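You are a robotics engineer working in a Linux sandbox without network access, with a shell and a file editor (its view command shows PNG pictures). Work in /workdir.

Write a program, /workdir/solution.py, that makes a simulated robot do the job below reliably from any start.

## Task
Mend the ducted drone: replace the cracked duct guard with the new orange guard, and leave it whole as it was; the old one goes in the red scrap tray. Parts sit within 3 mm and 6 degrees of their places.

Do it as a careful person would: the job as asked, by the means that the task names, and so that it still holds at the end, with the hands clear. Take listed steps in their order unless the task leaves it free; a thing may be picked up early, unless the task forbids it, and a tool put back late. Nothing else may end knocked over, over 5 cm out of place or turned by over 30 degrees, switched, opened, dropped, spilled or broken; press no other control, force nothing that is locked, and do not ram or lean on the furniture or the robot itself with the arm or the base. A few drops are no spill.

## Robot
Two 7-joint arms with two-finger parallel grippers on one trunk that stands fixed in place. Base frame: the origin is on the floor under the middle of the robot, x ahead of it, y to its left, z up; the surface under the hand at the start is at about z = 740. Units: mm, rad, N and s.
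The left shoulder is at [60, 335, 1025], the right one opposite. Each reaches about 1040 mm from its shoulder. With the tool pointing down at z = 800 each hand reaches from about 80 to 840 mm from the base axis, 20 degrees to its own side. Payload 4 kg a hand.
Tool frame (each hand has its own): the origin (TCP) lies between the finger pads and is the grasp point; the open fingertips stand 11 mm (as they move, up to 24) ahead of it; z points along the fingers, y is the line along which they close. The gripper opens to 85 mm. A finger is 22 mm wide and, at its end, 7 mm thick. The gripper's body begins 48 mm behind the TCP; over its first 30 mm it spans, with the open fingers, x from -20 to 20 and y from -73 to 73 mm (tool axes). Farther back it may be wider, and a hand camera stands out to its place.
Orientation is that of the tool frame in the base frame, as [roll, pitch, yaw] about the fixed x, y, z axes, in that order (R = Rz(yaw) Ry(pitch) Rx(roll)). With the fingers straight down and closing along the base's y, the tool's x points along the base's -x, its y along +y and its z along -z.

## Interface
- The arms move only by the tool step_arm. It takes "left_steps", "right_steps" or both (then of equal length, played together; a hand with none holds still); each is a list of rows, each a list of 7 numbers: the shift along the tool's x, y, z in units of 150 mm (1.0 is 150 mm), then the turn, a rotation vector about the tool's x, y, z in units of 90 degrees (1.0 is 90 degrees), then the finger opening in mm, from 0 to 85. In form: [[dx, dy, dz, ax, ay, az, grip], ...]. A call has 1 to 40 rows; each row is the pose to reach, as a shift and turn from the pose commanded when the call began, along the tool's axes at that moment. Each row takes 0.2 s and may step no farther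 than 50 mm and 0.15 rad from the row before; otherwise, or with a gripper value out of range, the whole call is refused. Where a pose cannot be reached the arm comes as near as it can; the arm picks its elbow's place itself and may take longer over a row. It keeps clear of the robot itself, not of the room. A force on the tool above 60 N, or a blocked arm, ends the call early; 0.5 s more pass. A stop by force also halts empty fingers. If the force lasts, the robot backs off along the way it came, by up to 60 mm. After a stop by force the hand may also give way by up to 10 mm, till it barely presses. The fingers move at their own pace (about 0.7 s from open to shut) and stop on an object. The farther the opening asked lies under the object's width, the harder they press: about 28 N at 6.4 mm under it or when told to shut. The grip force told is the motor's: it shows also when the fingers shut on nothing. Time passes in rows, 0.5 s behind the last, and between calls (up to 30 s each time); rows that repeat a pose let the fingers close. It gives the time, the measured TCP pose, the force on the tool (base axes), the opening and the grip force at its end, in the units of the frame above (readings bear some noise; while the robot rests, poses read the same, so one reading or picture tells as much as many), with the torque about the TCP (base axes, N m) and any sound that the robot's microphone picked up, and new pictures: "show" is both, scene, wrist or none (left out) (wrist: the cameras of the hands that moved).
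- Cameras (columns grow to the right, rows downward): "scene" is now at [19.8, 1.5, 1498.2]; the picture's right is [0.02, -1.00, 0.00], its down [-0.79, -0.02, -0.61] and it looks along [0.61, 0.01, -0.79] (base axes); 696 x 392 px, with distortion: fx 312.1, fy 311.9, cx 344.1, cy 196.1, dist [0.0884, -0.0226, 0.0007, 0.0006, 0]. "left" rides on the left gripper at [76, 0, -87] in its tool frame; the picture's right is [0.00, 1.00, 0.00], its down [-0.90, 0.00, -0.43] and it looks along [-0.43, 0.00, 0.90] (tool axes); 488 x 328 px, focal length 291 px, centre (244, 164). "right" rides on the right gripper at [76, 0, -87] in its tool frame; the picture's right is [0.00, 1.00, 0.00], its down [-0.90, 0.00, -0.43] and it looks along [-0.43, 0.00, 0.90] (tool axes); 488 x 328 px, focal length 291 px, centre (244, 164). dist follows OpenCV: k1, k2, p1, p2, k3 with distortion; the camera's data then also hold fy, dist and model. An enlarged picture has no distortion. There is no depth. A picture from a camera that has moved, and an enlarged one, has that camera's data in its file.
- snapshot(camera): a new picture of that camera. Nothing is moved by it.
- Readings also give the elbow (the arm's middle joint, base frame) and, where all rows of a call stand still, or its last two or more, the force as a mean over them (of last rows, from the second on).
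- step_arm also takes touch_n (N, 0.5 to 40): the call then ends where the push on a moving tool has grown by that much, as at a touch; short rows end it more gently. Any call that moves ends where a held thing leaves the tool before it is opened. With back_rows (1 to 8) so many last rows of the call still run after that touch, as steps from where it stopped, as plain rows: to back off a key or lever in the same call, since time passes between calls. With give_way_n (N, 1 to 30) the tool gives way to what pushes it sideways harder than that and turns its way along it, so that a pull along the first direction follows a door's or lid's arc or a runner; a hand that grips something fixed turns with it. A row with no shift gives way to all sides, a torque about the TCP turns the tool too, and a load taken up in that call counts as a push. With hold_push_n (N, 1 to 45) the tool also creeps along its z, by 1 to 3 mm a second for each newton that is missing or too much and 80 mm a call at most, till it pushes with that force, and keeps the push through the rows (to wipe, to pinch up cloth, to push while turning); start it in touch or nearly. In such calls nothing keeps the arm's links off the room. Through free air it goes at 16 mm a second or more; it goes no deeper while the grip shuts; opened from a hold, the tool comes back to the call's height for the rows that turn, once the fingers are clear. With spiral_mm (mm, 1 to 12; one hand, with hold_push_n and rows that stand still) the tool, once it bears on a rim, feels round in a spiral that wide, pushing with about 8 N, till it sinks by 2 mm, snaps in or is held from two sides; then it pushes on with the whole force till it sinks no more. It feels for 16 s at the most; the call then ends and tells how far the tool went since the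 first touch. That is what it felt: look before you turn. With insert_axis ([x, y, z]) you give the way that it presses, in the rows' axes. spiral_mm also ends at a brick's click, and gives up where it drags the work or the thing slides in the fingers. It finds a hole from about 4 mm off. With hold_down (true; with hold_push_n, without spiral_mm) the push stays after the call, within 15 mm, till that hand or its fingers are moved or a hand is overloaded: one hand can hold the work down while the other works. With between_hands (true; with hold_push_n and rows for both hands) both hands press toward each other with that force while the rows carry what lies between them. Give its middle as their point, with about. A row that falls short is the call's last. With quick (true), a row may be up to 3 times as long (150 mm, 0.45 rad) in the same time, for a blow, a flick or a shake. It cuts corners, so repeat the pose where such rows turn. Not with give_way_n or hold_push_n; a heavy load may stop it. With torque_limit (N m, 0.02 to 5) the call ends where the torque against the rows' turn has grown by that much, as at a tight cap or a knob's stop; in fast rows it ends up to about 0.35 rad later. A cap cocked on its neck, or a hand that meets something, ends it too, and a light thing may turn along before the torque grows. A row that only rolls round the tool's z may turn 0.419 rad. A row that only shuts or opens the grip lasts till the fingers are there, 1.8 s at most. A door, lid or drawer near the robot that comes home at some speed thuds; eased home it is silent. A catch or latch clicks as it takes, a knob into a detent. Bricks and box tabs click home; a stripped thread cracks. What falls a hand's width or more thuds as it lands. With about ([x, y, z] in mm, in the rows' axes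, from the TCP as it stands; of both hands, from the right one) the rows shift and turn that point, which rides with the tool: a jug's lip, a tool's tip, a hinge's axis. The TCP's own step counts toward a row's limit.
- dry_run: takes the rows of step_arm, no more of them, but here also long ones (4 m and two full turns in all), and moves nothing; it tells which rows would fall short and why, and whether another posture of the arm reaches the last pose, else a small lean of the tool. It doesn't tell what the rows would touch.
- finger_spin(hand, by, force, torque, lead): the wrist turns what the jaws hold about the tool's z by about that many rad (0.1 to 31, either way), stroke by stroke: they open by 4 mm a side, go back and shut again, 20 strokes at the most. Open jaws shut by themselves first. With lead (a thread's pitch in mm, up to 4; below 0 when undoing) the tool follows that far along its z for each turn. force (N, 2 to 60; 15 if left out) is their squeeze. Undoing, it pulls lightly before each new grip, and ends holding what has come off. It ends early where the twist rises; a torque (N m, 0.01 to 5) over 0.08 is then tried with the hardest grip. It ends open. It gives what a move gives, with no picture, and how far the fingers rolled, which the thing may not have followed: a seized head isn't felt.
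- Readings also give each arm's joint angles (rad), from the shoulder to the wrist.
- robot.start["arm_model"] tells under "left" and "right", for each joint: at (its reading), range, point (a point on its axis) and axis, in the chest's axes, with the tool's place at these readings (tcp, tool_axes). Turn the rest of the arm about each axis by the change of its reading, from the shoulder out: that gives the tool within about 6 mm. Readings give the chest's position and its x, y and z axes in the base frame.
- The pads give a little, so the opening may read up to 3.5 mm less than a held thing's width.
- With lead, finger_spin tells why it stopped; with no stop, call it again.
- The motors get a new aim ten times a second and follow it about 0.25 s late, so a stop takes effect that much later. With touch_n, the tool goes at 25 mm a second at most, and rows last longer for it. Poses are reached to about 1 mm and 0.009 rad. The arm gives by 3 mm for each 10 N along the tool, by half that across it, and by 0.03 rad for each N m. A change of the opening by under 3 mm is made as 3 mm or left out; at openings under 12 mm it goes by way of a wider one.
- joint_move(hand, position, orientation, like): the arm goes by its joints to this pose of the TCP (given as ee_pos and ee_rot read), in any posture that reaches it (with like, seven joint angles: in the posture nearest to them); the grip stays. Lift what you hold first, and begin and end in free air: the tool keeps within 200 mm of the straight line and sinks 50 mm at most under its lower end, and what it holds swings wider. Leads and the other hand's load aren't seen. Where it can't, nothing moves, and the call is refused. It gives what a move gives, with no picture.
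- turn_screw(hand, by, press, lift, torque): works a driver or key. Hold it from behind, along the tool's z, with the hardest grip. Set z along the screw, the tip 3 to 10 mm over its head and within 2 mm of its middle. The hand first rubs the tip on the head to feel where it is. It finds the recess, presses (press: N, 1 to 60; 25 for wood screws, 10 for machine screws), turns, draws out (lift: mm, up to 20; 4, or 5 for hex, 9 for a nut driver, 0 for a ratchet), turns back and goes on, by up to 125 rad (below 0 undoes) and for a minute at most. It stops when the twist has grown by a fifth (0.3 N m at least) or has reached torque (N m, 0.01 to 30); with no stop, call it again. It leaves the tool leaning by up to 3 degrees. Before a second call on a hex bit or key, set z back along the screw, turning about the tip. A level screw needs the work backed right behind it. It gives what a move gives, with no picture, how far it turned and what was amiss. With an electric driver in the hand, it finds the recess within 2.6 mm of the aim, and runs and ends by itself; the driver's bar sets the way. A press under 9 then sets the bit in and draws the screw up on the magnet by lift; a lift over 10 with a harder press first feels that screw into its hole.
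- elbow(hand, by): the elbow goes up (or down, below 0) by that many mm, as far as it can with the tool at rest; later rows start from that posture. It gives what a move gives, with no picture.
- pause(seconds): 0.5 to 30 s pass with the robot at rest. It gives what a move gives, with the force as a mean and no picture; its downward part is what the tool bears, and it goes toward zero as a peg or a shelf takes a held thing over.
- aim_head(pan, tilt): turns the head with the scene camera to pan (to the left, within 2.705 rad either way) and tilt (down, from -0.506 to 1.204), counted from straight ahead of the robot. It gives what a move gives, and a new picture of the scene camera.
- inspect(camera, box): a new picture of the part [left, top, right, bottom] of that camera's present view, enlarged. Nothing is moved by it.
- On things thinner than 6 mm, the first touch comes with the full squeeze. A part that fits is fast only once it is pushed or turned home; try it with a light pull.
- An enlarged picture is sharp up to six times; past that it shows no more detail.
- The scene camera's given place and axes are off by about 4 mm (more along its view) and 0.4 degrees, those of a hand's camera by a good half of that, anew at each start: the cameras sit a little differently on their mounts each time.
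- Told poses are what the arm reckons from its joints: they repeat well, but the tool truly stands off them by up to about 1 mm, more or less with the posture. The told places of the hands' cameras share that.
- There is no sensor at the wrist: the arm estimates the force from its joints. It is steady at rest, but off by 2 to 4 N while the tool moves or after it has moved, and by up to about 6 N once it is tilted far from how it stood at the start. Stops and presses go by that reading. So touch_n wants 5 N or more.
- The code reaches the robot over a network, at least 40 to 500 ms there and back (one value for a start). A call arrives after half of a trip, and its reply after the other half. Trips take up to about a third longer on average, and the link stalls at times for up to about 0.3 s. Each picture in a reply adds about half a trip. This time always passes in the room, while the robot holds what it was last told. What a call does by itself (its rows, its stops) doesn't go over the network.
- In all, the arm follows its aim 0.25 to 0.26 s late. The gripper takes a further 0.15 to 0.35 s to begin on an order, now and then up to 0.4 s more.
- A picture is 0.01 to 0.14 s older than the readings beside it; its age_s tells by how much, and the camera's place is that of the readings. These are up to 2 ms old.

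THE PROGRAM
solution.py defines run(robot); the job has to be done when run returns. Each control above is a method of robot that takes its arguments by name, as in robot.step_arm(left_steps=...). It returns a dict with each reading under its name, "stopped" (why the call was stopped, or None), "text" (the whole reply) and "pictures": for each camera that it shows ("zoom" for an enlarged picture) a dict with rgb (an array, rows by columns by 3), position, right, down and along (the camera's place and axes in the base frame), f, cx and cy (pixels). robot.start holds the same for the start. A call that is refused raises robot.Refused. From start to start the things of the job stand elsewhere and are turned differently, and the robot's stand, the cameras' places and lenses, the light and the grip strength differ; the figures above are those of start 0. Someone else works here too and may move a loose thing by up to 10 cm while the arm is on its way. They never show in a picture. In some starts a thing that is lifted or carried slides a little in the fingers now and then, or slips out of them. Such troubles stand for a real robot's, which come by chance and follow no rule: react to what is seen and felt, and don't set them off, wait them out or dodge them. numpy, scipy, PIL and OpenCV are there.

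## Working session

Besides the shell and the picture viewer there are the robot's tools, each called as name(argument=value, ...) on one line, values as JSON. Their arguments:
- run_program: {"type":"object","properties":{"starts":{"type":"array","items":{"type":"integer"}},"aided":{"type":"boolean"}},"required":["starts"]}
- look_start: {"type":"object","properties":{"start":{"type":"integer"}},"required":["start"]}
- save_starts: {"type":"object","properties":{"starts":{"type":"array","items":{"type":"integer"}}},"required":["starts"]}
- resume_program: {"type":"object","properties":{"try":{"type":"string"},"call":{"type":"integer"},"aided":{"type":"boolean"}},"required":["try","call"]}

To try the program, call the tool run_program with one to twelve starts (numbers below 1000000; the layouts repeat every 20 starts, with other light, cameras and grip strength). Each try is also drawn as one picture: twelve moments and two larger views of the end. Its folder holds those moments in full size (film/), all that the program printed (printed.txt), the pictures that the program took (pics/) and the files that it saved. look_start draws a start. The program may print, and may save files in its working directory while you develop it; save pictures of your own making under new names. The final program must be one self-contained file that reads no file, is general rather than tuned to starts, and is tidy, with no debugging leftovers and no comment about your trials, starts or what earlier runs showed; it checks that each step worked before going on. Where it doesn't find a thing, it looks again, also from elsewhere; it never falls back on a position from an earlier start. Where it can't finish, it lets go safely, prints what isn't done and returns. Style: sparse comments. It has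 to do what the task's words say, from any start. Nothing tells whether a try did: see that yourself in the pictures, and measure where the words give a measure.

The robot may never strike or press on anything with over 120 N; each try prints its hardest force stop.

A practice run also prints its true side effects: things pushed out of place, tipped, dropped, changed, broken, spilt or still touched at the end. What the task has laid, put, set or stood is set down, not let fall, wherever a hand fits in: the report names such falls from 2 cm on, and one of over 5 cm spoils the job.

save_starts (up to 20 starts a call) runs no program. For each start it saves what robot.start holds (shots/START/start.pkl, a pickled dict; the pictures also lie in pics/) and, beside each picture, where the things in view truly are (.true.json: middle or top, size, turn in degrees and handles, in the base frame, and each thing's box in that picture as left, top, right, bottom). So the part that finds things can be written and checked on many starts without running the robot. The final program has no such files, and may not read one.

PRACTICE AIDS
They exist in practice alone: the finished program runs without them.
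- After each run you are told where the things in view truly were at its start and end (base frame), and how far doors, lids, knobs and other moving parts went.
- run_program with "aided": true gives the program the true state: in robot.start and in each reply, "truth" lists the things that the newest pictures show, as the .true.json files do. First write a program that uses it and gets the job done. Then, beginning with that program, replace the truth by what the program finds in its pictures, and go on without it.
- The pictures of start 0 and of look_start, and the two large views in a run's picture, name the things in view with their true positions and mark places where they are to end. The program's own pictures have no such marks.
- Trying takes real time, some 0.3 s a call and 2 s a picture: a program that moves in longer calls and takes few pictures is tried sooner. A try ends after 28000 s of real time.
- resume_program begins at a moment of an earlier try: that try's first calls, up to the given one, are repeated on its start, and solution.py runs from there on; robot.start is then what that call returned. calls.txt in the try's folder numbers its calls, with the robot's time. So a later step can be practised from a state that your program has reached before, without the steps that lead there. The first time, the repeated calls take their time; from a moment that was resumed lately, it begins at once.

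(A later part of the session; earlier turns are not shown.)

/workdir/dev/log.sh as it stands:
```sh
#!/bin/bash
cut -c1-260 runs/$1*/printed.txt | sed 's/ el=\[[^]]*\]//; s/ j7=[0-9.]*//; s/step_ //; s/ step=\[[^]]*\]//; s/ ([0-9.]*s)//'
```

```bash
cd /workdir; cat dev/src/c_job.py; cat dev/src/z_debug.py
```

```text
# ---------------------------------------------------------------- the job

# tip: where the fingertips go, in the part's frame; entry: how high over its seat the part first meets the drone.
Kind = namedtuple("Kind", "tip top width open shut entry snaps")
CANOPY = Kind(tip=(0, 0, 10), top=28, width=30, open=50, shut=15, entry=7, snaps=True)
PROPELLER = Kind(tip=(0, 0, 7.8), top=16, width=12, open=26, shut=0, entry=7, snaps=True)
GUARD = Kind(tip=(-45, 0, 8), top=24, width=25, open=38, shut=10, entry=14, snaps=False)

STANDING = (99, 99, 1.5, 0.4, 0.4, 99)
SURE = 0.45
SAG = 0.3  # mm that the arm gives for each N along the tool


class Part(Body):
    def __init__(self, name, shape, kind, seat, at):
        super().__init__(name, shape, at)
        self.kind, self.seat, self.seated = kind, seat, False


class Job:
    def __init__(self, robot):
        self.robot = robot
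        self.left, self.right = Arm(robot, "left"), Arm(robot, "right")
        self.frame = Body("drone", frame_shape(), pose(620, 0, FRAME_Z))
        self.tray = Body("scrap tray", tray_shape(), pose(620, -250, BOARD_Z))
        self.old = Part("cracked guard", guard_shape("plain"), GUARD, pose(), self.frame.pose)
        self.new = Part("orange guard", guard_shape("orange"), GUARD, pose(), pose(560, 250, BOARD_Z))
        self.old.seated = True
        self.parts, self.small = [self.old, self.new], []
        self.head, self.active = None, None

    # ---- seeing

    def group(self, body):
        """The bodies that move with this one, put level."""
        if body is not self.frame and not getattr(body, "seated", False):
            body.pose = level(body.pose)
            return [body]
        self.frame.pose = level(self.frame.pose)
        seated = [part for part in self.parts if part.seated]
        for part in seated:
            part.pose = self.frame.pose @ part.seat
        return [self.frame] + seated

    def match(self, views, bodies, pivot=None):
        others = [self.frame, self.tray, self.left.fingers, self.right.fingers] + self.parts
        return Match(views, bodies, others, level(bodies[0].pose) if pivot is None else pivot)

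    def follow(self, views, body):
        """Finds a body close to where it is thought to be."""
        group = self.group(body)
        turn = min(np.degrees(10 / group[0].shape.radius), 30)
        if not self.match(views, group).search((16, 16, 0, 0, 0, turn), STANDING).accept(SURE):
            return False
        if len(group) > 1:
            self.match(views, [body]).search((1, 1, 0, 0, 0, 0), (1, 1, 1, 0.3, 0.3, 2)).accept(SURE)
        return True

    def scan(self, camera, body, middle, reach):
        """Looks for a body, turned any way, within reach of a place."""
        start = body.pose
        lead = self.group(body)[0]
        known = lead.pose
        lead.pose = pose(*middle, known[2, 3], yaw=yaw_of(known))
        group = self.group(body)
        view = camera.view(lead.pose, reach + lead.shape.radius)
        match = self.match([view], group)
        match.others = []
        match.search((reach, reach, 0, 0, 0, lead.shape.period / 2), (99, 99, 3, 0.6, 0.6, 99), guesses=8)
        if match.accept(SURE):
            lead.pose[2, 3] = known[2, 3]
            lead.turn_near(yaw_of(known))
            self.group(body)
            return True
        lead.pose = known
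        self.group(body)
        body.pose = start
        return False

    def search(self, body):
        """Looks all over the table with the head, then with a free hand from above."""
        last = self.group(body)[0].pose[:2, 3]
        tiles = sorted(itertools.product((330, 600), (-400, -130, 130, 400)), key=lambda tile: norm(tile - last))
        if any(self.scan(self.head, body, tile, 140) for tile in [last] + tiles):
            return
        raise Trouble(f"the {body.name} is not to be seen")

    def approach(self, arm, body, hover, floor, focus, grip=None):
        """Brings the hand to hover() and finds the body from there; follows it if it has been moved."""
        for _ in range(5):
            arm.travel(hover(), floor, grip)
            views = [arm.camera.view(at, radius) for at, radius in focus()]
            if arm.load:
                self.check_hold(arm, views[-1])
            if not self.follow(views, body):
                self.step_aside(arm)
                self.search(body)
            elif gap(hover(), arm.hand) < 12:
                return
        raise Trouble(f"the {body.name} cannot be made out from close by")

    def step_aside(self, arm):
        if arm.load:
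            at = arm.load.pose
            arm.travel(pose(380 - at[0, 3], 380 * arm.side - at[1, 3], FRAME_Z + 40 - at[2, 3]) @ arm.aim, self.floor(arm))
        else:
            arm.rest()

    def check_hold(self, arm, view):
        """Measures how the load sits in the fingers."""
        part = arm.load
        pinch = arm.hand @ pose(z=fingertip(arm.opening) - 4)
        if abs(arm.opening - part.kind.width) < 4:
            for span, guesses in (((2, 0, 2, 0, 3, 0), 1), ((8, 0, 8, 0, 25, 8), 4)):
                if self.match([view], [part], pinch).search(span, (5, 0.6, 5, 1.5, 15, 10), guesses).accept(SURE):
                    arm.hold = inv(arm.hand) @ part.pose
                    return
        raise Trouble(f"the {part.name} is no longer well held")

    def survey(self):
        for arm in (self.left, self.right):
            arm.lift_elbow()
            arm.rest()
            arm.calibrate()
        self.head = Camera(self.robot, "scene", self.robot.aim_head(pan=0.0, tilt=0.95)["pictures"]["scene"])
        for body in (self.frame, self.tray, self.new):
            self.search(body)
        self.spots = self.free_spots()
        arm = self.use(self.nearer_arm())
        self.approach(arm, self.frame, lambda: pose(*self.frame.pose[:2, 3], FRAME_Z + 125) @ DOWN, 900,
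                      lambda: [(self.frame.pose, 85)], grip=85)
        view = arm.camera.view(self.frame.pose, 80)
        self.note_part(view, pose(z=20.1), [("canopy", canopy_shape(), CANOPY)])
        for x, y in DUCTS:
            self.note_part(view, pose(x, y, 14), [("green propeller", propeller_shape("green"), PROPELLER),
                                                  ("white propeller", propeller_shape("plain"), PROPELLER)])

    def note_part(self, view, seat, options):
        """Notes which of these parts is on a seat, and how it is turned."""
        parts = [Part(name, shape, kind, seat, self.frame.pose @ seat) for name, shape, kind in options]
        best = max((self.match([view], [part]).search((1, 1, 0, 0, 0, part.shape.period / 2), (1, 1, 1, 0.3, 0.3, 99), 4)
                    for part in parts), key=lambda match: match.quality)
        if not best.accept(SURE):
            raise Trouble(f"no {options[0][0].split()[-1]} is seen in its place on the drone")
        part = best.bodies[0]
        part.seat, part.seated = seat @ pose(yaw=yaw_of(inv(self.frame.pose) @ part.pose)), True
        self.parts.append(part)
        self.small.append(part)

    def free_spots(self):
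        """Bare places on the table between the robot and the drone, the handiest first."""
        x, y = self.frame.pose[:2, 3]
        view = self.head.view(pose(x - 230, y, TABLE_Z), 260)
        busy = norm(view.directions, axis=2)
        disc = np.array([(u, v, 0) for u in range(-50, 51, 3) for v in range(-50, 51, 3) if np.hypot(u, v) < 50])
        spots = [np.array([u, v, TABLE_Z]) for u in x - np.arange(175, 300, 10) for v in y + np.arange(-240, 241, 10)]
        side = self.nearer_arm().side
        return sorted(spots, key=lambda spot: norm(spot[:2] - (x, y + 30 * side))
                      + 3000 * np.mean(lookup(busy, view.project(spot + disc)[None]) > 0.6))

    # ---- handling

    def nearer_arm(self):
        return self.left if self.frame.pose[1, 3] > 0 else self.right

    def use(self, arm):
        if self.active not in (None, arm):
            self.active.rest()
        self.active = arm
        return arm

    def floor(self, arm):
        """The height at which the hand and its load pass over the drone."""
        top = max(part.pose[2, 3] + part.kind.top for part in self.parts if part is not arm.load)
        below = arm.hand[2, 3] - arm.load.pose[2, 3] if arm.load else 24
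        return max(top, FRAME_Z + 27) + 12 + below

    def seat_of(self, part):
        return level(self.frame.pose @ part.seat)

    def grasp(self, arm, part):
        """The hand's pose for gripping a part, leaning just enough to reach its seat too."""
        kind = part.kind
        if kind is GUARD:
            if not part.seated:
                part.turn_near(20 * arm.side)
            return level(part.pose) @ pose(*kind.tip) @ DOWN @ pose(z=-fingertip(kind.width))
        square = -yaw_of(part.seat) if kind is PROPELLER else wrap(yaw_of(part.seat), 180) - yaw_of(part.seat)
        for lean in range(0, 21, 2):
            grip = pose(*kind.tip, yaw=square) @ pose(z=0.1 * lean, pitch=-lean) @ DOWN @ pose(z=-fingertip(kind.width))
            if arm.stretch(raised(self.seat_of(part) @ grip, 30)) < WRIST_REACH:
                break
        return level(part.pose) @ grip

    def pick(self, arm, part):
        kind = part.kind
        clear = kind.top - kind.tip[2] + 3
        self.approach(arm, part, lambda: raised(self.grasp(arm, part), clear + 15), self.floor(arm),
                      lambda: [(part.pose, part.shape.radius + (25 if part.seated else 15))], grip=kind.open)
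        grasp = self.grasp(arm, part)
        arm.settle(raised(grasp, clear), 0.8)
        if not arm.go(grasp, pace=4, touch_n=8):
            raise Trouble(f"the fingers met something on their way to the {part.name}")
        arm.settle(grasp, 0.5)
        arm.go(grip=kind.shut, wait=5, contact=True)
        if abs(arm.opening - kind.width) > 3:
            raise Trouble(f"the fingers did not shut on the {part.name}")
        arm.load, arm.hold = part, inv(arm.hand) @ part.pose
        if part.seated:
            self.pull_off(arm, part)

    def pull_off(self, arm, part):
        arm.go(raised(arm.aim, 7), pace=0.7)
        part.seated = False
        arm.go(raised(arm.aim, part.kind.entry), pace=4)

    def let_go(self, arm):
        part, arm.load = arm.load, None
        arm.go(grip=part.kind.open, wait=4)
        arm.go(raised(arm.aim, part.kind.top - part.kind.tip[2] + 18), pace=12)

    def set_down(self, arm, target):
        part = arm.load
        arm.settle(arm.carrying(raised(target, 4)), 0.8)
        arm.go(arm.carrying(raised(target, -0.8)), pace=1.2, touch_n=7)
        self.let_go(arm)
        if not self.follow([arm.camera.view(part.pose, part.shape.radius + 15)], part):
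            raise Trouble(f"the {part.name} does not stand where it was set down")

    def park(self, arm, part):
        others = [body for body in self.parts + [self.frame, self.tray] if body is not part]
        spot = next(spot for spot in self.spots
                    if all(norm(spot[:2] - body.pose[:2, 3]) > 1.15 * body.shape.radius + 42 for body in others))
        target = pose(*spot, yaw=yaw_of(part.seat))
        arm.travel(arm.carrying(raised(target, 25)), self.floor(arm))
        self.check_hold(arm, arm.camera.view(part.pose, 40))
        self.set_down(arm, target)

    def scrap(self, arm, part):
        self.approach(arm, self.tray, lambda: arm.carrying(raised(level(self.tray.pose), 60)), self.floor(arm),
                      lambda: [(self.tray.pose, 150)])
        self.set_down(arm, raised(level(self.tray.pose), TRAY_FLOOR))

    def fit(self, arm, part):
        kind = part.kind
        for _ in range(4):
            self.approach(arm, self.frame, lambda: arm.carrying(raised(self.seat_of(part), kind.entry + 11)), self.floor(arm),
                          lambda: [(self.frame.pose, 90)] + [(raised(self.seat_of(part), 8), 36)] * (kind is not GUARD))
            seat = self.seat_of(part)
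            arm.settle(arm.carrying(raised(seat, kind.entry + 1.5)), 0.35)
            hold = arm.hold
            free = arm.go(arm.carrying(raised(seat, 2.5)), pace=1, touch_n=7)
            self.check_hold(arm, arm.camera.view(part.pose, part.shape.radius + 5))
            if part.pose[2, 3] - seat[2, 3] < 4 and tilt_of(part.pose) < 3:
                break
            arm.go(raised(arm.hand, 15), pace=4)
        else:
            raise Trouble(f"the {part.name} does not go onto its seat")
        for push in (22, 28, 34) if kind.snaps else (8,):
            arm.go(raised(arm.aim, seat[2, 3] + 1 - SAG * push - (arm.aim @ arm.hold)[2, 3]), pace=1, wait=1)
            if "snap" in arm.heard:
                break
        arm.go(raised(arm.aim, arm.hand[2, 3] - 0.5 - arm.aim[2, 3]), pace=2)
        part.seated = True
        self.let_go(arm)

    def move(self, arm, part, deliver):
        self.use(arm)
        self.pick(arm, part)
        deliver(arm, part)

    def mend(self):
        self.survey()
        for part in self.small:
            self.move(self.nearer_arm(), part, self.park)
        self.move(self.right, self.old, self.scrap)
        self.move(self.left, self.new, self.fit)
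        for part in self.small[::-1]:
            self.move(self.nearer_arm(), part, self.fit)
        self.active.rest()


def run(robot):
    job = Job(robot)
    try:
        job.mend()
    except Trouble as trouble:
        print("Not done:", trouble)


# ======== DEV ONLY ========
import time as _time, pickle as _pickle
_N = [0]
_TRUTH = {}
def _r(a, n=1): return np.round(np.asarray(a, float), n).tolist()
def _p(T): return _r(T[:3, 3], 2) + _r([yaw_of(T), tilt_of(T)], 2)
class _Spy:
    def __init__(s, r): s.r = r; s.start = r.start; s.Refused = r.Refused; s.n = 0
    def __getattr__(s, k):
        f = getattr(s.r, k)
        def g(**kw):
            o = f(**kw); s.n += 1
            extra = [l for l in o['text'].split('\n') if l.startswith('heard') or 'reach' in l or 'short' in l]
            if k in ('step_arm', 'elbow', 'joint_move', 'pause'):
                for n in ('left', 'right'):
                    if n + '_steps' in kw or kw.get('hand') == n:
                        print(f"#{s.n} t={o['time']} {k[:5]} {n[0]} rows={len(kw.get(n + '_steps', []))} p={o[n + '_ee_pos']} F={o[n + '_wrist_force']} op={o[n + '_opening']} gf={o[n + '_gripper_force']} el={_r(o[n + '_elbow'], 0)} j7={o[n + '_joint angles'][6]}", (o['stopped'] or '')[:60], *[e[:160] for e in extra])
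            elif extra: print(f'#{s.n}', k, extra)
            if k == 'inspect':
                _TRUTH['now'] = o.get('truth') or []
                _TRUTH['call'] = s.n
            return o
        return g
_search = Match.search
def _dbg_search(s, span, sigma, guesses=1):
    t = _time.time(); _search(s, span, sigma, guesses); _N[0] += 1
    placed = s.placed(s.step); b = s.bodies[0]; tr = ''
    c = placed[0][1][:3, 3]
    near = [x for x in _TRUTH.get('now', []) if 'centre' in x and b.name.split()[-1] in x['name'] and b.name.split()[0] in x['name']]
    if near:
        x = min(near, key=lambda x: norm(np.array(x['centre'][:2]) - c[:2])); tr = f"TRUE {x['centre'][:2]} z={x['foot_top_z'][0]} yaw={x['yaw']} tilt={x['tilt']}"
    print(f"   m{_N[0]} @{_TRUTH.get('call')} {b.name}+{len(s.bodies) - 1} q={s.quality:.2f} {_p(placed[0][1])} step={_r(s.step, 2)} {tr} ({_time.time() - t:.1f}s)")
    ims = []
    for v in s.views:
        im = np.clip(v.rgb, 0, 255).astype(np.uint8).copy()
        P, D = v.outline(placed, s.others, 500)
        for u in v.project(P): cv2.circle(im, tuple(int(round(a * 16)) for a in u), 10, (255, 0, 255), -1, cv2.LINE_AA, 4)
        cv2.putText(im, f'm{_N[0]} {b.name} {s.quality:.2f}', (4, 16), 0, .55, (255, 255, 0), 1); ims.append(im)
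    cv2.imwrite(f'm{_N[0]:03d}.jpg', np.hstack(ims)[:, :, ::-1], [cv2.IMWRITE_JPEG_QUALITY, 85])
    return s
Match.search = _dbg_search
def _trace(cls, name):
    f = getattr(cls, name)
    def g(s, *a, **k):
        print('==', name, *[getattr(x, 'name', '') for x in a])
        try: return f(s, *a, **k)
        except Trouble as e:
            print('!! Trouble in', name, ':', e); raise
    setattr(cls, name, g)
for _n in _TRACED if '_TRACED' in globals() else ('pick', 'park', 'scrap', 'fit', 'search', 'pull_off', 'set_down', 'let_go'):
    if hasattr(Job, _n): _trace(Job, _n)
_run = run
def run(robot): _run(_Spy(robot))
```

```bash
cd /workdir; ls runs; cat /tmp/x1.py; dev/log.sh 013 | tail -60; ls runs/013_start0 | head -30
```

```text
002_start0
003_start0
004_start0
005_start0
006_start0
007_start0
008_start0
009_start0
010_start0
011_start0
012_start0
013_start0
def _pull(self, arm, part):
    for k in range(10):
        arm.go(raised(arm.aim, 1.5), pace=.7, wait=1, contact=True)
        if 'pop' in arm.heard: break
    part.seated=False
    arm.go(raised(arm.aim, 14), pace=4)
Job.pull_off=_pull
def trial(job, arm, part, off):
    kind=part.kind
    job.approach(arm, job.frame, lambda: arm.carrying(raised(job.seat_of(part), kind.entry + 11)), job.floor(arm),
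                 lambda: [(job.frame.pose, 90), (raised(job.seat_of(part), 8), 36)])
    seat=pose(*off)@job.seat_of(part); true=job.seat_of(part)
    arm.settle(arm.carrying(raised(seat, kind.entry + 1.5)), 0.35)
    e0=(part.pose-true)[:3,3]; hold=arm.hold
    arm.go(arm.carrying(raised(seat, kind.entry-1)), pace=1, contact=True)
    e1=(part.pose-true)[:3,3]
    free=arm.go(arm.carrying(raised(seat, 2.5)), pace=1, touch_n=7, contact=True)
    F=arm.force
    job.check_hold(arm, arm.camera.view(part.pose, part.shape.radius + 5))
    print('TRIAL',part.name,off,'before',_r(e0,2),'at',_r(e1,2),'free',free,'F',F,'after',_r((part.pose-true)[:3,3],2),'tilt',_r(tilt_of(part.pose)),'slide',_r((arm.hold-hold)[:3,3]))
    if off[0]==0==off[1]: return
    arm.go(raised(arm.aim, 14), pace=4)
def run(robot):
    robot=_Spy(robot); job=Job(robot); job.survey(); arm=job.use(job.right)
    job.pick(arm,job.small[0]); job.park(arm,job.small[0])
    for part in job.small[1:2]:
        job.pick(arm,part)
        for off in [(.8,0),(0,.8),(-.8,0),(0,-.8),(1.1,0),(0,1.1),(-1.1,0),(0,-1.1),(1.5,0),(0,1.5),(-1.5,0),(0,-1.5),(2.2,0),(0,2.2),(0,0)]: trial(job,arm,part,off)
        for f in (14,18,22,26,30):
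            arm.go(wait=5, contact=True, hold_push_n=f)
            if 'snap' in arm.heard: break
        print('SNAP at',f,arm.heard)
        job.check_hold(arm, arm.camera.view(part.pose, part.shape.radius + 5))
        arm.go(grip=part.kind.open,wait=4,contact=True); arm.load=None; part.seated=True
        arm.go(raised(arm.aim,45),pace=10)
#165 t=185.7 r rows=1 p=[523.7, -54.9, 835.9] F=[0.0, -0.9, -0.5] op=11.9 gf=27.6 
#166 t=187.0 r rows=3 p=[523.7, -54.8, 833.7] F=[0.0, -0.6, -0.1] op=11.9 gf=27.9 
#167 t=188.9 r rows=4 p=[523.6, -54.8, 833.7] F=[0.0, -0.4, 0.2] op=11.9 gf=27.7 stopped in row 4 (right hand): the force on the tool changed
   m66 @168 white propeller+0 q=0.76 [523.3, -55.38, 801.51, 30.25, 0.4] TRUE [524.0, -62.0] z=801.0 yaw=-90.0 tilt=1
TRIAL white propeller (-1.5, 0) before [-1.64, -0.28, 8.44] at [-1.64, -0.18, 6.24] free False F [ 0.  -0.4  0.2] after [-1.83, -0.57, 6.46] tilt 0.4 slide [0.1, -0.4, -0.2]
#169 t=190.8 r rows=4 p=[523.7, -55.0, 847.6] F=[-0.5, -0.3, -1.3] op=11.9 gf=27.9 
#170 t=191.7 r rows=1 p=[525.1, -53.9, 845.3] F=[-0.9, -0.6, -1.2] op=11.9 gf=27.0 
   m67 @172 white propeller+0 q=0.76 [524.86, -54.08, 812.98, 30.26, 0.19] TRUE [525.0, -61.0] z=812.0 yaw=-90.0 tilt=0
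   m68 @172 drone+4 q=0.64 [569.81, -9.71, 781.05, 0.38, 0.19] TRUE [570.0, -10.0] z=748.0 yaw=-90.0 tilt=0
   m69 @172 drone+0 q=0.72 [569.83, -9.45, 781.08, 0.2, 0.23] TRUE [570.0, -10.0] z=748.0 yaw=-90.0 tilt=0
#173 t=194.2 r rows=1 p=[524.4, -55.7, 835.6] F=[-0.4, -0.7, -0.8] op=11.9 gf=27.5 
#174 t=195.1 r rows=1 p=[524.7, -55.6, 835.9] F=[-0.1, -0.9, -1.1] op=11.9 gf=28.0 
#175 t=196.2 r rows=1 p=[525.6, -56.5, 836.1] F=[-0.6, -1.0, -1.0] op=11.9 gf=27.6 
#176 t=197.1 r rows=1 p=[525.3, -56.0, 835.7] F=[0.1, -1.0, -1.3] op=11.9 gf=27.9 
#177 t=198.4 r rows=3 p=[525.2, -56.1, 833.5] F=[-0.2, -1.4, -0.3] op=11.9 gf=28.0 
#178 t=200.2 r rows=4 p=[525.2, -56.1, 833.5] F=[-0.1, -1.5, -0.2] op=11.9 gf=28.1 stopped in row 4 (right hand): the force on the tool changed
   m70 @179 white propeller+0 q=0.78 [525.29, -56.53, 801.3, 29.89, 0.23] TRUE [525.0, -63.0] z=801.0 yaw=-90.0 tilt=0
TRIAL white propeller (0, -1.5) before [0.18, -1.53, 8.36] at [0.02, -1.63, 6.16] free False F [-0.1 -1.5 -0.2] after [0.27, -1.88, 6.29] tilt 0.2 slide [-0.3, -0.3, -0.1]
#180 t=202.1 r rows=4 p=[525.4, -56.1, 847.6] F=[-0.1, -1.1, -1.4] op=11.9 gf=28.4 
#181 t=203.1 r rows=1 p=[524.4, -54.0, 845.5] F=[1.2, -1.2, -1.4] op=11.9 gf=28.0 
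   m71 @183 white propeller+0 q=0.77 [524.48, -54.27, 813.16, 30.46, 0.16] TRUE [525.0, -61.0] z=813.0 yaw=-90.0 tilt=0
   m72 @183 drone+4 q=0.67 [569.94, -9.8, 780.98, 0.41, 0.15] TRUE [570.0, -10.0] z=748.0 yaw=-90.0 tilt=0
   m73 @183 drone+0 q=0.72 [569.99, -9.52, 780.91, 0.22, 0.19] TRUE [570.0, -10.0] z=748.0 yaw=-90.0 tilt=0
#184 t=205.1 r rows=1 p=[526.6, -53.8, 835.0] F=[0.0, -2.0, -1.2] op=11.9 gf=27.7 
#185 t=206.1 r rows=1 p=[526.8, -53.9, 835.3] F=[0.4, -1.7, -1.2] op=11.9 gf=27.8 
#186 t=207.0 r rows=1 p=[528.1, -54.9, 835.4] F=[0.6, -1.4, -1.8] op=11.9 gf=27.7 
#187 t=207.9 r rows=1 p=[527.8, -54.7, 835.8] F=[1.0, -1.0, -1.7] op=11.9 gf=27.4 
#188 t=208.8 r rows=1 p=[527.8, -54.7, 835.9] F=[1.0, -1.0, -1.8] op=11.9 gf=27.8 
#189 t=209.7 r rows=1 p=[527.8, -54.7, 835.9] F=[1.0, -1.0, -1.9] op=11.9 gf=28.0 
#190 t=210.6 r rows=1 p=[527.8, -54.7, 835.9] F=[1.0, -1.0, -1.8] op=11.9 gf=27.9 
#191 t=211.9 r rows=3 p=[526.8, -54.6, 833.6] F=[0.9, -1.3, 0.0] op=11.9 gf=27.8 
#192 t=213.4 r rows=4 p=[526.8, -54.6, 833.6] F=[-0.2, -2.6, 5.4] op=11.9 gf=27.5 
   m74 @193 white propeller+0 q=0.76 [526.92, -54.88, 801.23, 29.91, 0.08] TRUE [527.0, -62.0] z=801.0 yaw=-90.0 tilt=0
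TRIAL white propeller (2.2, 0) before [2.6, -0.24, 8.74] at [1.93, -0.14, 6.44] free True F [-0.2 -2.6  5.4] after [1.75, -0.15, 6.41] tilt 0.1 slide [0.2, -0.0, 0.0]
#194 t=215.3 r rows=4 p=[527.0, -54.5, 843.9] F=[0.9, -1.3, -2.3] op=11.9 gf=27.7 
#195 t=216.3 r rows=1 p=[525.0, -54.7, 844.8] F=[1.4, -1.5, -2.5] op=11.9 gf=27.4 
   m75 @197 white propeller+0 q=0.75 [525.25, -54.92, 812.48, 29.89, 0.18] TRUE [525.0, -62.0] z=812.0 yaw=-90.0 tilt=0
   m76 @197 drone+4 q=0.65 [569.81, -9.95, 781.07, 0.42, 0.17] TRUE [570.0, -10.0] z=748.0 yaw=-90.0 tilt=0
   m77 @197 drone+0 q=0.72 [569.82, -9.7, 781.16, 0.21, 0.24] TRUE [570.0, -10.0] z=748.0 yaw=-90.0 tilt=0
#198 t=218.5 r rows=1 p=[524.6, -52.8, 835.9] F=[0.8, -1.3, -1.2] op=11.9 gf=28.0 
#199 t=219.8 r rows=3 p=[524.7, -52.6, 833.7] F=[1.1, -1.5, -0.4] op=11.9 gf=27.3 
#200 t=221.3 r rows=4 p=[524.8, -52.5, 833.6] F=[0.0, -2.6, 4.8] op=11.9 gf=27.9 
   m78 @201 white propeller+0 q=0.74 [525.04, -52.98, 801.28, 30.32, 0.17] TRUE [525.0, -60.0] z=801.0 yaw=-90.0 tilt=0
TRIAL white propeller (0, 2.2) before [-0.16, 1.91, 8.54] at [-0.06, 2.11, 6.34] free True F [ 0.  -2.6  4.8] after [0.02, 1.95, 6.23] tilt 0.2 slide [0.1, -0.3, 0.0]
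#202 t=223.2 r rows=4 p=[524.5, -52.5, 844.4] F=[1.1, -2.3, -0.7] op=11.9 gf=27.3 
#203 t=224.1 r rows=1 p=[524.1, -54.2, 845.2] F=[1.5, -2.0, -0.5] op=11.9 gf=27.7 
   m79 @205 white propeller+0 q=0.75 [524.54, -54.44, 813.03, 30.4, 0.02] TRUE [525.0, -61.0] z=812.0 yaw=-90.0 tilt=0
   m80 @205 drone+4 q=0.66 [569.94, -10.0, 781.08, 0.39, 0.15] TRUE [570.0, -10.0] z=748.0 yaw=-90.0 tilt=0
   m81 @205 drone+0 q=0.72 [569.97, -9.73, 781.05, 0.2, 0.22] TRUE [570.0, -10.0] z=748.0 yaw=-90.0 tilt=0
#206 t=226.4 r rows=1 p=[524.8, -54.7, 835.8] F=[1.2, -1.6, -0.8] op=11.9 gf=28.2 
#207 t=227.7 r rows=3 p=[524.8, -54.7, 833.4] F=[1.1, -1.6, -0.5] op=11.9 gf=27.7 
#208 t=229.2 r rows=4 p=[524.8, -54.8, 829.6] F=[1.4, -1.4, -0.5] op=11.9 gf=27.9 
   m82 @209 white propeller+0 q=0.75 [525.05, -54.92, 797.82, 30.4, 0.14] TRUE [525.0, -62.0] z=797.0 yaw=-90.0 tilt=0
TRIAL white propeller (0, 0) before [0.09, -0.0, 8.64] at [0.09, -0.0, 6.24] free True F [ 1.4 -1.4 -0.5] after [-0.11, 0.02, 2.83] tilt 0.1 slide [0.2, 0.1, -0.4]
#210 t=231.6 r rows=6 p=[525.3, -54.3, 828.4] F=[-3.1, -5.0, 14.6] op=11.9 gf=27.8 
#211 t=233.5 r rows=6 p=[525.0, -54.6, 827.4] F=[-4.6, -6.0, 18.4] op=11.9 gf=27.9  heard: snap
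SNAP at 18 heard: snap
   m83 @212 white propeller+0 q=0.72 [525.28, -54.94, 795.49, 30.4, 0.15] TRUE [525.0, -62.0] z=795.0 yaw=-90.0 tilt=0
#213 t=236.5 r rows=5 p=[525.0, -54.6, 827.4] F=[1.1, -2.0, -1.0] op=26.3 gf=0.1 
#214 t=238.2 r rows=5 p=[524.8, -54.3, 861.7] F=[0.0, 0.3, -1.2] op=26.3 gf=0.1 
calls.txt
film
film.png
m001.jpg
m002.jpg
m003.jpg
m004.jpg
m005.jpg
m006.jpg
m007.jpg
m008.jpg
m009.jpg
m010.jpg
m011.jpg
m012.jpg
m013.jpg
m014.jpg
m015.jpg
m016.jpg
m017.jpg
m018.jpg
m019.jpg
m020.jpg
m021.jpg
m022.jpg
m023.jpg
m024.jpg
m025.jpg
m026.jpg
m027.jpg
```

View /workdir/start0/pics/000_scene.png

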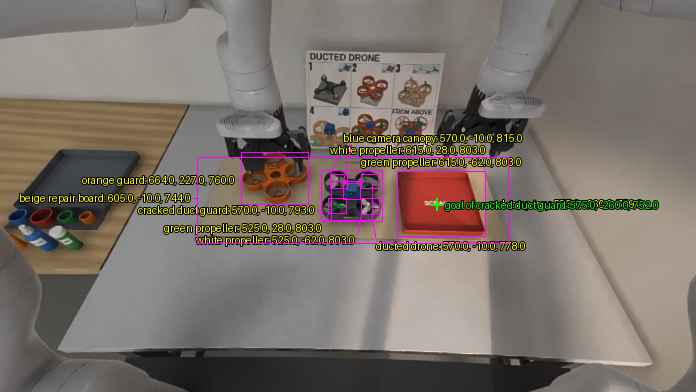

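View /workdir/runs/011_start0/film.png

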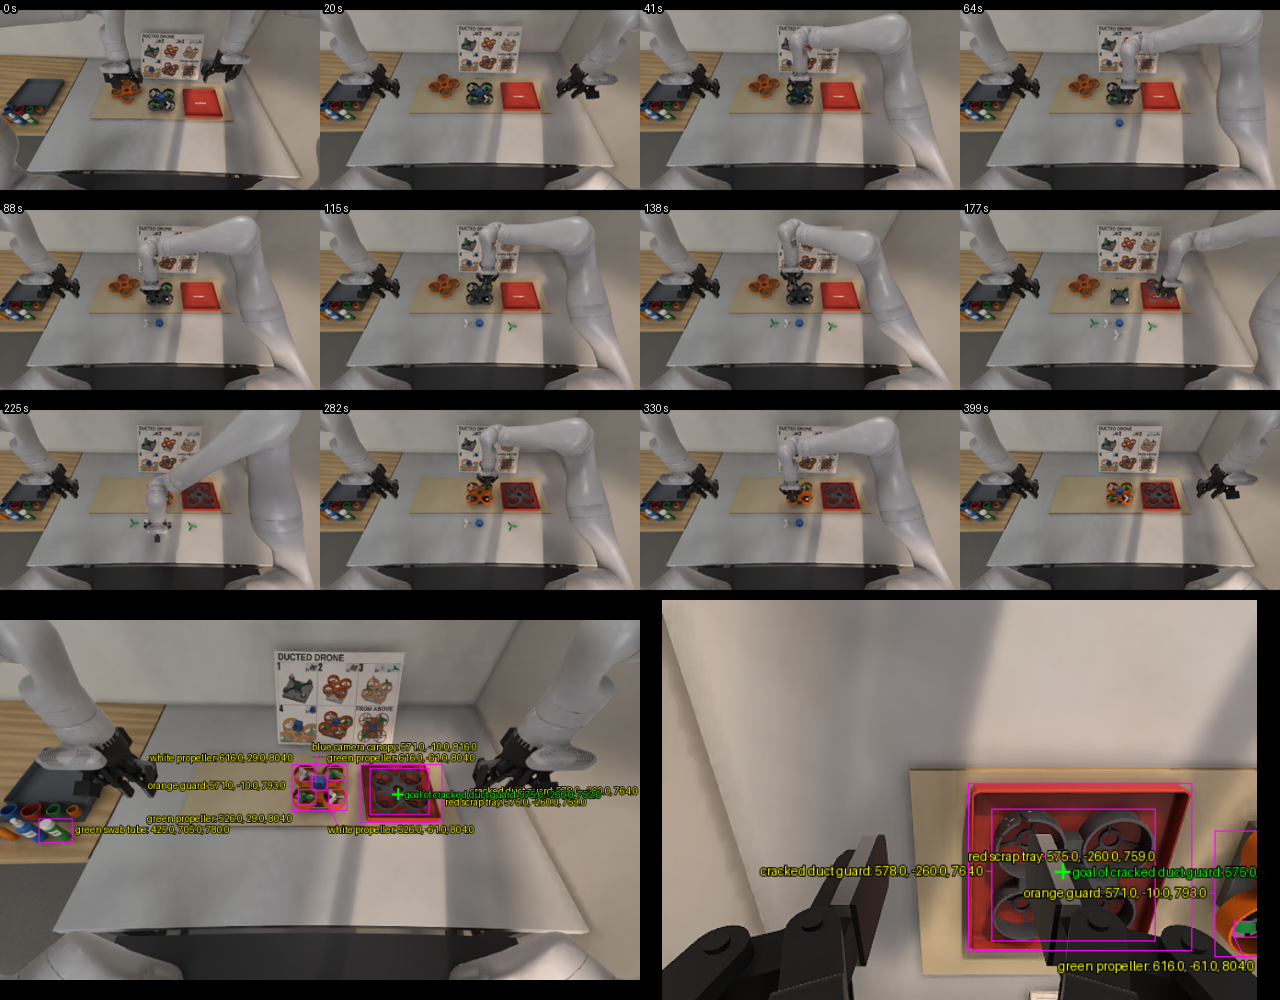

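```bash
cd /workdir; dev/log.sh 011 | head -130; ls pics shots | head -40
```

```text
#1 t=1.9 elbow l rows=0 p=[436.2, 145.2, 1045.8] F=[-1.4, -0.1, -1.7] op=85.3 gf=0.1  left hand out of reach, approached as far as the arm can: row 1
#2 t=4.7 l rows=7 p=[400.0, 379.5, 1000.1] F=[-0.3, 0.4, -2.4] op=85.3 gf=0.1 
#3 t=7.0 l rows=5 p=[400.1, 379.6, 1000.0] F=[-0.1, 0.4, -2.4] op=50.4 gf=0.0 
   m1 @4 fingers+0 q=0.97 [401.64, 381.91, 1003.68, -179.97, 179.97] 
#5 t=9.5 elbow r rows=0 p=[485.5, -244.3, 1046.9] F=[0.9, 0.3, 0.1] op=85.3 gf=0.0  right hand out of reach, approached as far as the arm can: row 1
#6 t=11.4 r rows=5 p=[399.4, -380.5, 1000.3] F=[0.0, -1.3, -0.4] op=85.3 gf=0.1 
#7 t=13.7 r rows=5 p=[399.5, -380.2, 1000.2] F=[0.4, -1.3, -0.3] op=50.4 gf=0.0 
   m2 @8 fingers+0 q=0.95 [396.7, -381.41, 1001.37, 179.97, 179.88] 
== search drone
   m3 @10 drone+1 q=0.51 [574.13, -8.83, 781.3, -0.0, 0.02] 
== search scrap tray
   m4 @11 scrap tray+0 q=0.99 [575.73, -255.84, 754.07, -0.56, 1.3] TRUE [575.0, -260.0] z=748.0 yaw=-90.0 tilt=0
== search orange guard
   m5 @12 orange guard+0 q=0.73 [668.06, 228.3, 749.18, -30.94, 0.27] TRUE [664.0, 227.0] z=748.0 yaw=-121.0 tilt=0
#14 t=23.5 r rows=11 p=[574.5, -8.8, 905.2] F=[0.2, -0.3, -0.6] op=85.3 gf=0.1 
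   m6 @15 drone+1 q=0.57 [569.97, -9.82, 781.18, 0.14, 0.1] TRUE [570.0, -10.0] z=748.0 yaw=-90.0 tilt=0
   m7 @15 drone+0 q=0.27 [569.89, -9.75, 781.17, 0.1, 0.12] TRUE [570.0, -10.0] z=748.0 yaw=-90.0 tilt=0
   m8 @16 canopy+0 q=0.85 [569.87, -9.76, 801.96, 0.2, 0.12] TRUE [570.0, -10.0] z=801.0 yaw=-90.0 tilt=0
   m9 @16 green propeller+0 q=0.00 [525.07, -54.95, 795.09, 0.14, 0.1] TRUE [525.0, 28.0] z=795.0 yaw=-90.0 tilt=0
   m10 @16 white propeller+0 q=0.84 [525.0, -54.68, 795.72, 30.1, 0.1] TRUE [525.0, -62.0] z=795.0 yaw=-90.0 tilt=0
   m11 @16 green propeller+0 q=0.86 [524.87, 35.19, 795.25, 30.13, 0.1] TRUE [525.0, 28.0] z=795.0 yaw=-90.0 tilt=0
   m12 @16 white propeller+0 q=0.36 [524.92, 35.21, 795.18, 5.42, 0.14] TRUE [615.0, 28.0] z=795.0 yaw=-90.0 tilt=0
   m13 @16 green propeller+0 q=0.78 [615.08, -54.61, 795.25, 30.34, 0.12] TRUE [615.0, -62.0] z=795.0 yaw=-90.0 tilt=0
   m14 @16 white propeller+0 q=0.33 [615.21, -54.55, 795.15, -2.76, 0.11] TRUE [615.0, 28.0] z=795.0 yaw=-90.0 tilt=0
   m15 @16 green propeller+0 q=0.00 [614.85, 35.27, 795.28, 0.14, 0.1] TRUE [525.0, 28.0] z=795.0 yaw=-90.0 tilt=0
   m16 @16 white propeller+0 q=0.73 [614.59, 35.36, 795.72, 30.0, 0.19] TRUE [615.0, 28.0] z=795.0 yaw=-90.0 tilt=0
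== pick right canopy
#17 t=28.4 r rows=1 p=[570.1, -10.5, 871.4] F=[-0.4, -0.8, 0.0] op=50.0 gf=0.1 
   m17 @18 drone+6 q=0.75 [569.72, -9.73, 781.19, 0.12, 0.06] TRUE [570.0, -10.0] z=748.0 yaw=-90.0 tilt=0
   m18 @18 canopy+0 q=0.78 [569.65, -9.76, 801.83, 0.28, 0.1] TRUE [570.0, -10.0] z=801.0 yaw=-90.0 tilt=0
#19 t=30.3 r rows=2 p=[569.4, -10.3, 856.1] F=[-0.1, -1.7, 0.0] op=50.0 gf=0.1 
#20 t=32.1 r rows=6 p=[569.9, -10.5, 835.0] F=[0.2, -1.8, -0.7] op=50.0 gf=0.1 
#21 t=33.1 r rows=1 p=[569.9, -10.4, 835.1] F=[0.2, -1.7, -0.7] op=50.0 gf=0.1 
#22 t=34.0 r rows=1 p=[570.0, -10.4, 835.2] F=[0.0, -1.8, -0.6] op=50.4 gf=0.1 
#23 t=35.0 r rows=1 p=[569.9, -9.3, 835.2] F=[0.1, -2.0, -0.9] op=50.4 gf=0.0 
#24 t=35.8 r rows=1 p=[569.7, -9.4, 834.2] F=[0.5, -1.3, -0.8] op=50.4 gf=0.1 
#25 t=38.3 r rows=6 p=[570.1, -9.6, 834.9] F=[0.8, -2.2, 0.7] op=29.9 gf=27.6 
== pull_off right canopy
#26 t=41.2 r rows=11 p=[569.5, -10.0, 842.5] F=[1.1, -1.1, 0.2] op=29.9 gf=27.7  heard: pop
#27 t=42.4 r rows=2 p=[569.5, -10.0, 849.4] F=[0.7, -1.2, 0.3] op=29.9 gf=27.3 
== park right canopy
#28 t=45.9 r rows=14 p=[389.1, -8.3, 798.4] F=[0.0, 0.0, 0.5] op=29.9 gf=27.8 
   m19 @29 canopy+0 q=0.84 [389.59, -8.58, 763.82, -0.45, 0.62] TRUE [389.0, -8.0] z=765.0 yaw=-90.0 tilt=0
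== set_down right 
#30 t=47.6 r rows=2 p=[388.1, -8.3, 778.2] F=[-0.4, 0.9, 0.9] op=29.9 gf=27.9 
#31 t=49.1 r rows=4 p=[388.2, -7.9, 774.3] F=[-1.2, 0.8, 0.6] op=29.9 gf=27.5 
== let_go right
#32 t=51.2 r rows=5 p=[388.3, -7.9, 774.3] F=[-1.1, 0.7, 0.8] op=50.0 gf=0.0 
#33 t=52.7 r rows=4 p=[388.5, -8.1, 810.0] F=[-0.7, -0.2, 0.7] op=50.0 gf=0.1 
   m20 @34 canopy+0 q=0.83 [388.49, -8.25, 739.55, 0.46, 0.28] TRUE [388.0, -8.0] z=740.0 yaw=-90.0 tilt=0
== pick right white propeller
#35 t=55.2 r rows=6 p=[525.0, -54.4, 852.9] F=[0.6, -1.1, -1.3] op=25.9 gf=0.1 
   m21 @36 drone+5 q=0.75 [569.93, -9.55, 781.17, 0.15, 0.11] TRUE [570.0, -10.0] z=748.0 yaw=-90.0 tilt=0
   m22 @36 white propeller+0 q=0.82 [524.84, -54.69, 795.66, 30.12, 0.2] TRUE [525.0, -62.0] z=795.0 yaw=-90.0 tilt=0
#37 t=56.9 r rows=1 p=[524.5, -54.4, 839.0] F=[0.2, -1.1, -1.1] op=25.9 gf=0.1 
#38 t=58.2 r rows=3 p=[524.7, -54.2, 828.0] F=[0.8, -0.7, -0.9] op=25.9 gf=0.1 
#39 t=59.1 r rows=1 p=[524.8, -54.3, 828.4] F=[0.9, -0.7, -0.9] op=25.9 gf=0.0 
#40 t=61.4 r rows=6 p=[524.5, -54.6, 827.4] F=[0.5, -2.2, -1.0] op=11.9 gf=28.0 
== pull_off right white propeller
#41 t=64.3 r rows=11 p=[524.5, -54.1, 834.3] F=[0.5, -1.2, -1.2] op=11.9 gf=28.2  heard: pop
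#42 t=65.4 r rows=2 p=[524.4, -54.2, 841.8] F=[0.6, -1.3, -1.8] op=11.9 gf=27.8 
== park right white propeller
#43 t=69.1 r rows=14 p=[388.6, 61.7, 796.8] F=[0.3, -0.1, 0.3] op=11.9 gf=27.3 
   m23 @44 white propeller+0 q=0.70 [389.11, 61.62, 765.17, 30.28, 0.14] TRUE [389.0, 55.0] z=765.0 yaw=-90.0 tilt=0
== set_down right 
#45 t=70.6 r rows=2 p=[388.4, 62.1, 775.9] F=[0.7, -0.2, 0.5] op=11.9 gf=28.1 
#46 t=71.5 r rows=1 p=[388.6, 60.8, 775.7] F=[0.7, -0.4, 0.5] op=11.9 gf=27.5 
#47 t=72.4 r rows=1 p=[388.8, 61.7, 775.6] F=[0.5, -0.5, 0.1] op=11.9 gf=28.2 
#48 t=74.1 r rows=5 p=[388.2, 61.6, 772.2] F=[0.1, -0.9, 2.3] op=11.9 gf=27.5 
== let_go right
#49 t=76.4 r rows=5 p=[388.7, 61.6, 771.2] F=[-0.2, -0.5, 0.2] op=26.3 gf=0.1 
#50 t=77.9 r rows=3 p=[388.8, 61.4, 797.1] F=[0.5, 0.7, -1.3] op=26.3 gf=0.0 
   m24 @51 white propeller+0 q=0.88 [388.75, 61.82, 740.13, 29.65, 0.17] TRUE [389.0, 55.0] z=740.0 yaw=-90.0 tilt=0
== pick right green propeller
#52 t=80.5 r rows=7 p=[525.0, 34.8, 852.7] F=[-0.3, 0.1, -2.1] op=26.3 gf=0.2 
   m25 @53 drone+4 q=0.73 [570.37, -9.78, 781.21, 0.11, 0.18] TRUE [570.0, -10.0] z=748.0 yaw=-90.0 tilt=0
   m26 @53 green propeller+0 q=0.83 [525.36, 35.08, 795.45, 30.22, 0.23] TRUE [525.0, 29.0] z=795.0 yaw=-90.0 tilt=0
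#54 t=82.1 r rows=1 p=[525.4, 35.2, 839.0] F=[0.4, -0.2, -0.3] op=26.3 gf=0.1 
#55 t=83.4 r rows=3 p=[525.4, 34.2, 827.0] F=[0.9, -0.9, 0.5] op=26.3 gf=0.0 
#56 t=84.3 r rows=1 p=[525.4, 34.3, 827.4] F=[0.9, -1.0, 0.5] op=26.3 gf=0.0 
#57 t=85.2 r rows=1 p=[525.2, 35.4, 827.6] F=[0.8, -1.1, 0.2] op=26.3 gf=0.0 
#58 t=87.7 r rows=6 p=[525.2, 35.3, 827.5] F=[0.7, -1.2, 0.3] op=11.9 gf=27.5 
== pull_off right green propeller
#59 t=90.7 r rows=11 p=[525.2, 35.2, 834.8] F=[0.6, -1.7, -1.1] op=11.9 gf=28.3  heard: pop
#60 t=91.8 r rows=2 p=[525.0, 35.3, 841.5] F=[0.5, -0.6, -1.0] op=11.9 gf=27.6 
== park right green propeller
#61 t=95.9 r rows=17 p=[367.4, -187.7, 796.8] F=[1.9, -0.5, 0.9] op=11.9 gf=27.6 
   m27 @62 green propeller+0 q=0.77 [367.53, -188.05, 764.57, 29.67, 0.65] TRUE [367.0, -195.0] z=765.0 yaw=-90.0 tilt=0
== set_down right 
#63 t=97.5 r rows=2 p=[367.4, -188.4, 776.0] F=[1.2, -1.0, 0.5] op=11.9 gf=27.2 
#64 t=98.4 r rows=1 p=[369.2, -188.2, 776.6] F=[1.1, -0.2, 1.0] op=11.9 gf=27.4 
#65 t=99.9 r rows=4 p=[369.4, -188.6, 772.2] F=[1.8, -0.5, 1.3] op=11.9 gf=27.7 
== let_go right
#66 t=102.0 r rows=5 p=[369.4, -188.6, 772.2] F=[1.5, -0.4, 0.6] op=26.3 gf=0.0 
#67 t=103.3 r rows=3 p=[369.1, -188.4, 798.2] F=[0.7, -0.5, -0.7] op=26.3 gf=0.1 
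   m28 @68 green propeller+0 q=0.83 [369.43, -188.55, 739.55, 30.14, 0.02] TRUE [369.0, -195.0] z=740.0 yaw=-90.0 tilt=0
== pick right green propeller
#69 t=106.8 r rows=11 p=[615.2, -53.6, 853.5] F=[1.3, 0.0, 0.3] op=26.3 gf=0.0 
   m29 @70 drone+3 q=0.74 [570.05, -9.97, 781.25, 0.06, 0.13] TRUE [570.0, -10.0] z=748.0 yaw=-90.0 tilt=0
   m30 @70 green propeller+0 q=0.80 [615.19, -54.93, 795.31, 30.13, 0.18] TRUE [615.0, -61.0] z=795.0 yaw=-90.0 tilt=0
#71 t=108.4 r rows=1 p=[614.9, -54.2, 839.4] F=[0.8, -0.8, 1.2] op=26.3 gf=0.1 
#72 t=109.3 r rows=1 p=[615.9, -55.3, 838.3] F=[1.5, -0.3, 1.1] op=26.3 gf=0.1 
#73 t=110.2 r rows=1 p=[614.9, -55.2, 838.3] F=[1.6, -0.3, 1.0] op=26.3 gf=0.1 
#74 t=111.2 r rows=1 p=[615.1, -54.0, 838.5] F=[1.8, -0.6, 1.1] op=26.3 gf=0.1 
#75 t=112.0 r rows=1 p=[615.1, -55.4, 838.1] F=[1.9, -0.9, 1.2] op=26.3 gf=0.0 
#76 t=113.0 r rows=1 p=[615.8, -54.7, 839.1] F=[1.7, -0.9, 0.7] op=26.3 gf=0.0 
#77 t=113.9 r rows=1 p=[615.3, -55.0, 838.6] F=[1.4, -1.1, -0.1] op=26.3 gf=0.0 
#78 t=114.8 r rows=1 p=[615.1, -54.7, 838.7] F=[1.3, -0.3, 0.0] op=26.3 gf=0.1 
#79 t=115.7 r rows=1 p=[615.1, -54.7, 838.7] F=[1.3, -0.3, -0.1] op=26.3 gf=0.1 
#80 t=117.2 r rows=3 p=[615.2, -55.4, 827.6] F=[0.3, 0.2, 0.9] op=26.3 gf=0.0 
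#81 t=118.1 r rows=1 p=[615.2, -55.2, 827.8] F=[0.2, 0.2, 1.0] op=26.3 gf=0.1 
#82 t=120.4 r rows=6 p=[615.2, -54.8, 827.9] F=[0.3, 1.4, 0.9] op=11.9 gf=27.1 
== pull_off right green propeller
#83 t=123.3 r rows=11 p=[615.0, -55.1, 834.1] F=[0.0, -0.4, 0.2] op=11.9 gf=28.3  heard: pop
#84 t=124.4 r rows=2 p=[614.9, -55.2, 841.6] F=[0.6, -0.3, -0.4] op=11.9 gf=27.8 
== park right green propeller
#85 t=128.7 r rows=18 p=[388.6, 141.9, 797.5] F=[0.6, -0.6, -0.4] op=11.9 gf=27.6 
   m31 @86 green propeller+0 q=0.83 [388.59, 141.1, 764.24, 30.1, 1.16] TRUE [388.0, 135.0] z=764.0 yaw=-90.0 tilt=1
== set_down right 
#87 t=130.4 r rows=2 p=[388.3, 142.1, 777.7] F=[1.2, -0.7, 0.7] op=11.9 gf=27.5 
#88 t=131.9 r rows=4 p=[388.8, 142.6, 772.6] F=[0.9, -0.1, 1.5] op=11.9 gf=27.5 
== let_go right
#89 t=133.8 r rows=5 p=[388.7, 142.6, 772.6] F=[0.9, -0.4, 0.5] op=26.3 gf=0.0 
#90 t=135.1 r rows=3 p=[388.7, 142.3, 799.0] F=[0.9, 0.1, -0.7] op=26.3 gf=0.2 
   m32 @91 green propeller+0 q=0.87 [389.16, 142.39, 739.48, 30.07, 0.08] TRUE [389.0, 135.0] z=740.0 yaw=-90.0 tilt=0
== pick right white propeller
#92 t=138.5 r rows=10 p=[614.4, 35.3, 853.8] F=[0.3, -1.1, 0.9] op=26.3 gf=0.0 
   m33 @93 drone+2 q=0.74 [570.11, -9.92, 780.77, 0.14, 0.22] TRUE [570.0, -10.0] z=748.0 yaw=-90.0 tilt=0
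   m34 @93 white propeller+0 q=0.77 [614.82, 35.15, 795.44, 30.06, 0.23] TRUE [615.0, 28.0] z=795.0 yaw=-90.0 tilt=0
#94 t=140.1 r rows=1 p=[615.2, 35.2, 839.2] F=[1.9, -0.8, 0.1] op=26.3 gf=0.1 
pics:

shots:
0
1
10
11
12
13
14
15
16
17
18
19
2
3
4
5
6
7
8
9
```

```bash
cd /workdir; ls runs/002_start0/pics runs/003_start0/pics | head -60; sed -n 1,30p runs/002_start0/calls.txt; cat shots/0/pics/*scene*.true.json | head -c 3000
```

```text
runs/002_start0/pics:
000_left.json
000_left.png
000_right.json
000_right.png
000_scene.json
000_scene.png
001_zoom.json
001_zoom.png
002_zoom.json
002_zoom.png
003_zoom.json
003_zoom.png
004_zoom.json
004_zoom.png
005_zoom.json
005_zoom.png
006_zoom.json
006_zoom.png
007_right.json
007_right.png
008_zoom.json
008_zoom.png
009_right.json
009_right.png
011_right.json
011_right.png
012_zoom.json
012_zoom.png
013_right.json
013_right.png
014_zoom.json
014_zoom.png
015_right.json
015_right.png
018_left.json
018_left.png
019_zoom.json
019_zoom.png
020_left.json
020_left.png

runs/003_start0/pics:
000_left.json
000_left.png
000_right.json
000_right.png
000_scene.json
000_scene.png
003_right.json
003_right.png
005_right.json
005_right.png
014_right.json
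014_right.png
014_scene.json
014_scene.png
015_zoom.json
015_zoom.png
018_right.json
1 0.1 s inspect
2 0.5 s inspect
3 0.8 s inspect
4 1.1 s inspect
5 1.4 s inspect
6 1.7 s inspect
7 4.7 s step_arm
8 5.0 s inspect
9 7.0 s step_arm
10 8.8 s step_arm
11 9.1 s inspect
12 11.2 s step_arm
13 11.5 s inspect
14 13.5 s step_arm
15 15.8 s step_arm
16 17.9 s step_arm
17 18.2 s inspect
18 20.1 s step_arm
{"time_s": 0.0, "things": [{"name": "orange guard", "centre": [664.0, 227.0, 760.0], "size": [164.0, 164.0, 24.0], "yaw": -121.0, "tilt": 0, "foot_top_z": [748.0, 772.0], "box": [241, 152, 308, 204]}, {"name": "green propeller", "centre": [615.0, -62.0, 803.0], "size": [49.0, 56.0, 16.0], "yaw": -90.0, "tilt": 0, "foot_top_z": [795.0, 811.0], "box": [361, 174, 378, 188]}, {"name": "white propeller", "centre": [615.0, 28.0, 803.0], "size": [49.0, 56.0, 16.0], "yaw": -90.0, "tilt": 0, "foot_top_z": [795.0, 811.0], "box": [330, 174, 347, 188]}, {"name": "green propeller", "centre": [525.0, 28.0, 803.0], "size": [49.0, 56.0, 16.0], "yaw": -90.0, "tilt": 0, "foot_top_z": [795.0, 811.0], "box": [328, 198, 346, 213]}, {"name": "white propeller", "centre": [525.0, -62.0, 803.0], "size": [49.0, 56.0, 16.0], "yaw": -90.0, "tilt": 0, "foot_top_z": [795.0, 811.0], "box": [361, 198, 379, 214]}, {"name": "blue camera canopy", "centre": [570.0, -10.0, 815.0], "size": [46.0, 46.0, 28.0], "yaw": -90.0, "tilt": 0, "foot_top_z": [801.0, 829.0], "box": [343, 183, 360, 199]}, {"name": "cracked duct guard", "centre": [570.0, -10.0, 793.0], "size": [164.0, 164.0, 24.0], "yaw": -90.0, "tilt": 0, "foot_top_z": [781.0, 805.0], "box": [321, 170, 382, 221]}, {"name": "red scrap tray", "top": [575.0, -260.0, 752.0], "size": [206.0, 206.0], "yaw": -90.0}, {"name": "red scrap tray", "centre": [575.0, -260.0, 759.0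], "size": [216.0, 216.0, 22.0], "yaw": -90.0, "tilt": 0, "foot_top_z": [748.0, 770.0], "box": [397, 171, 485, 236]}, {"name": "ducted drone", "centre": [570.0, -10.0, 778.0], "size": [116.0, 116.0, 60.0], "yaw": -90.0, "tilt": 0, "foot_top_z": [748.0, 808.0], "box": [331, 181, 372, 220]}, {"name": "beige repair board", "centre": [605.0, -10.0, 744.0], "size": [840.0, 300.0, 8.0], "yaw": -90.0, "tilt": 0, "foot_top_z": [740.0, 748.0], "box": [197, 157, 508, 243]}]}
```

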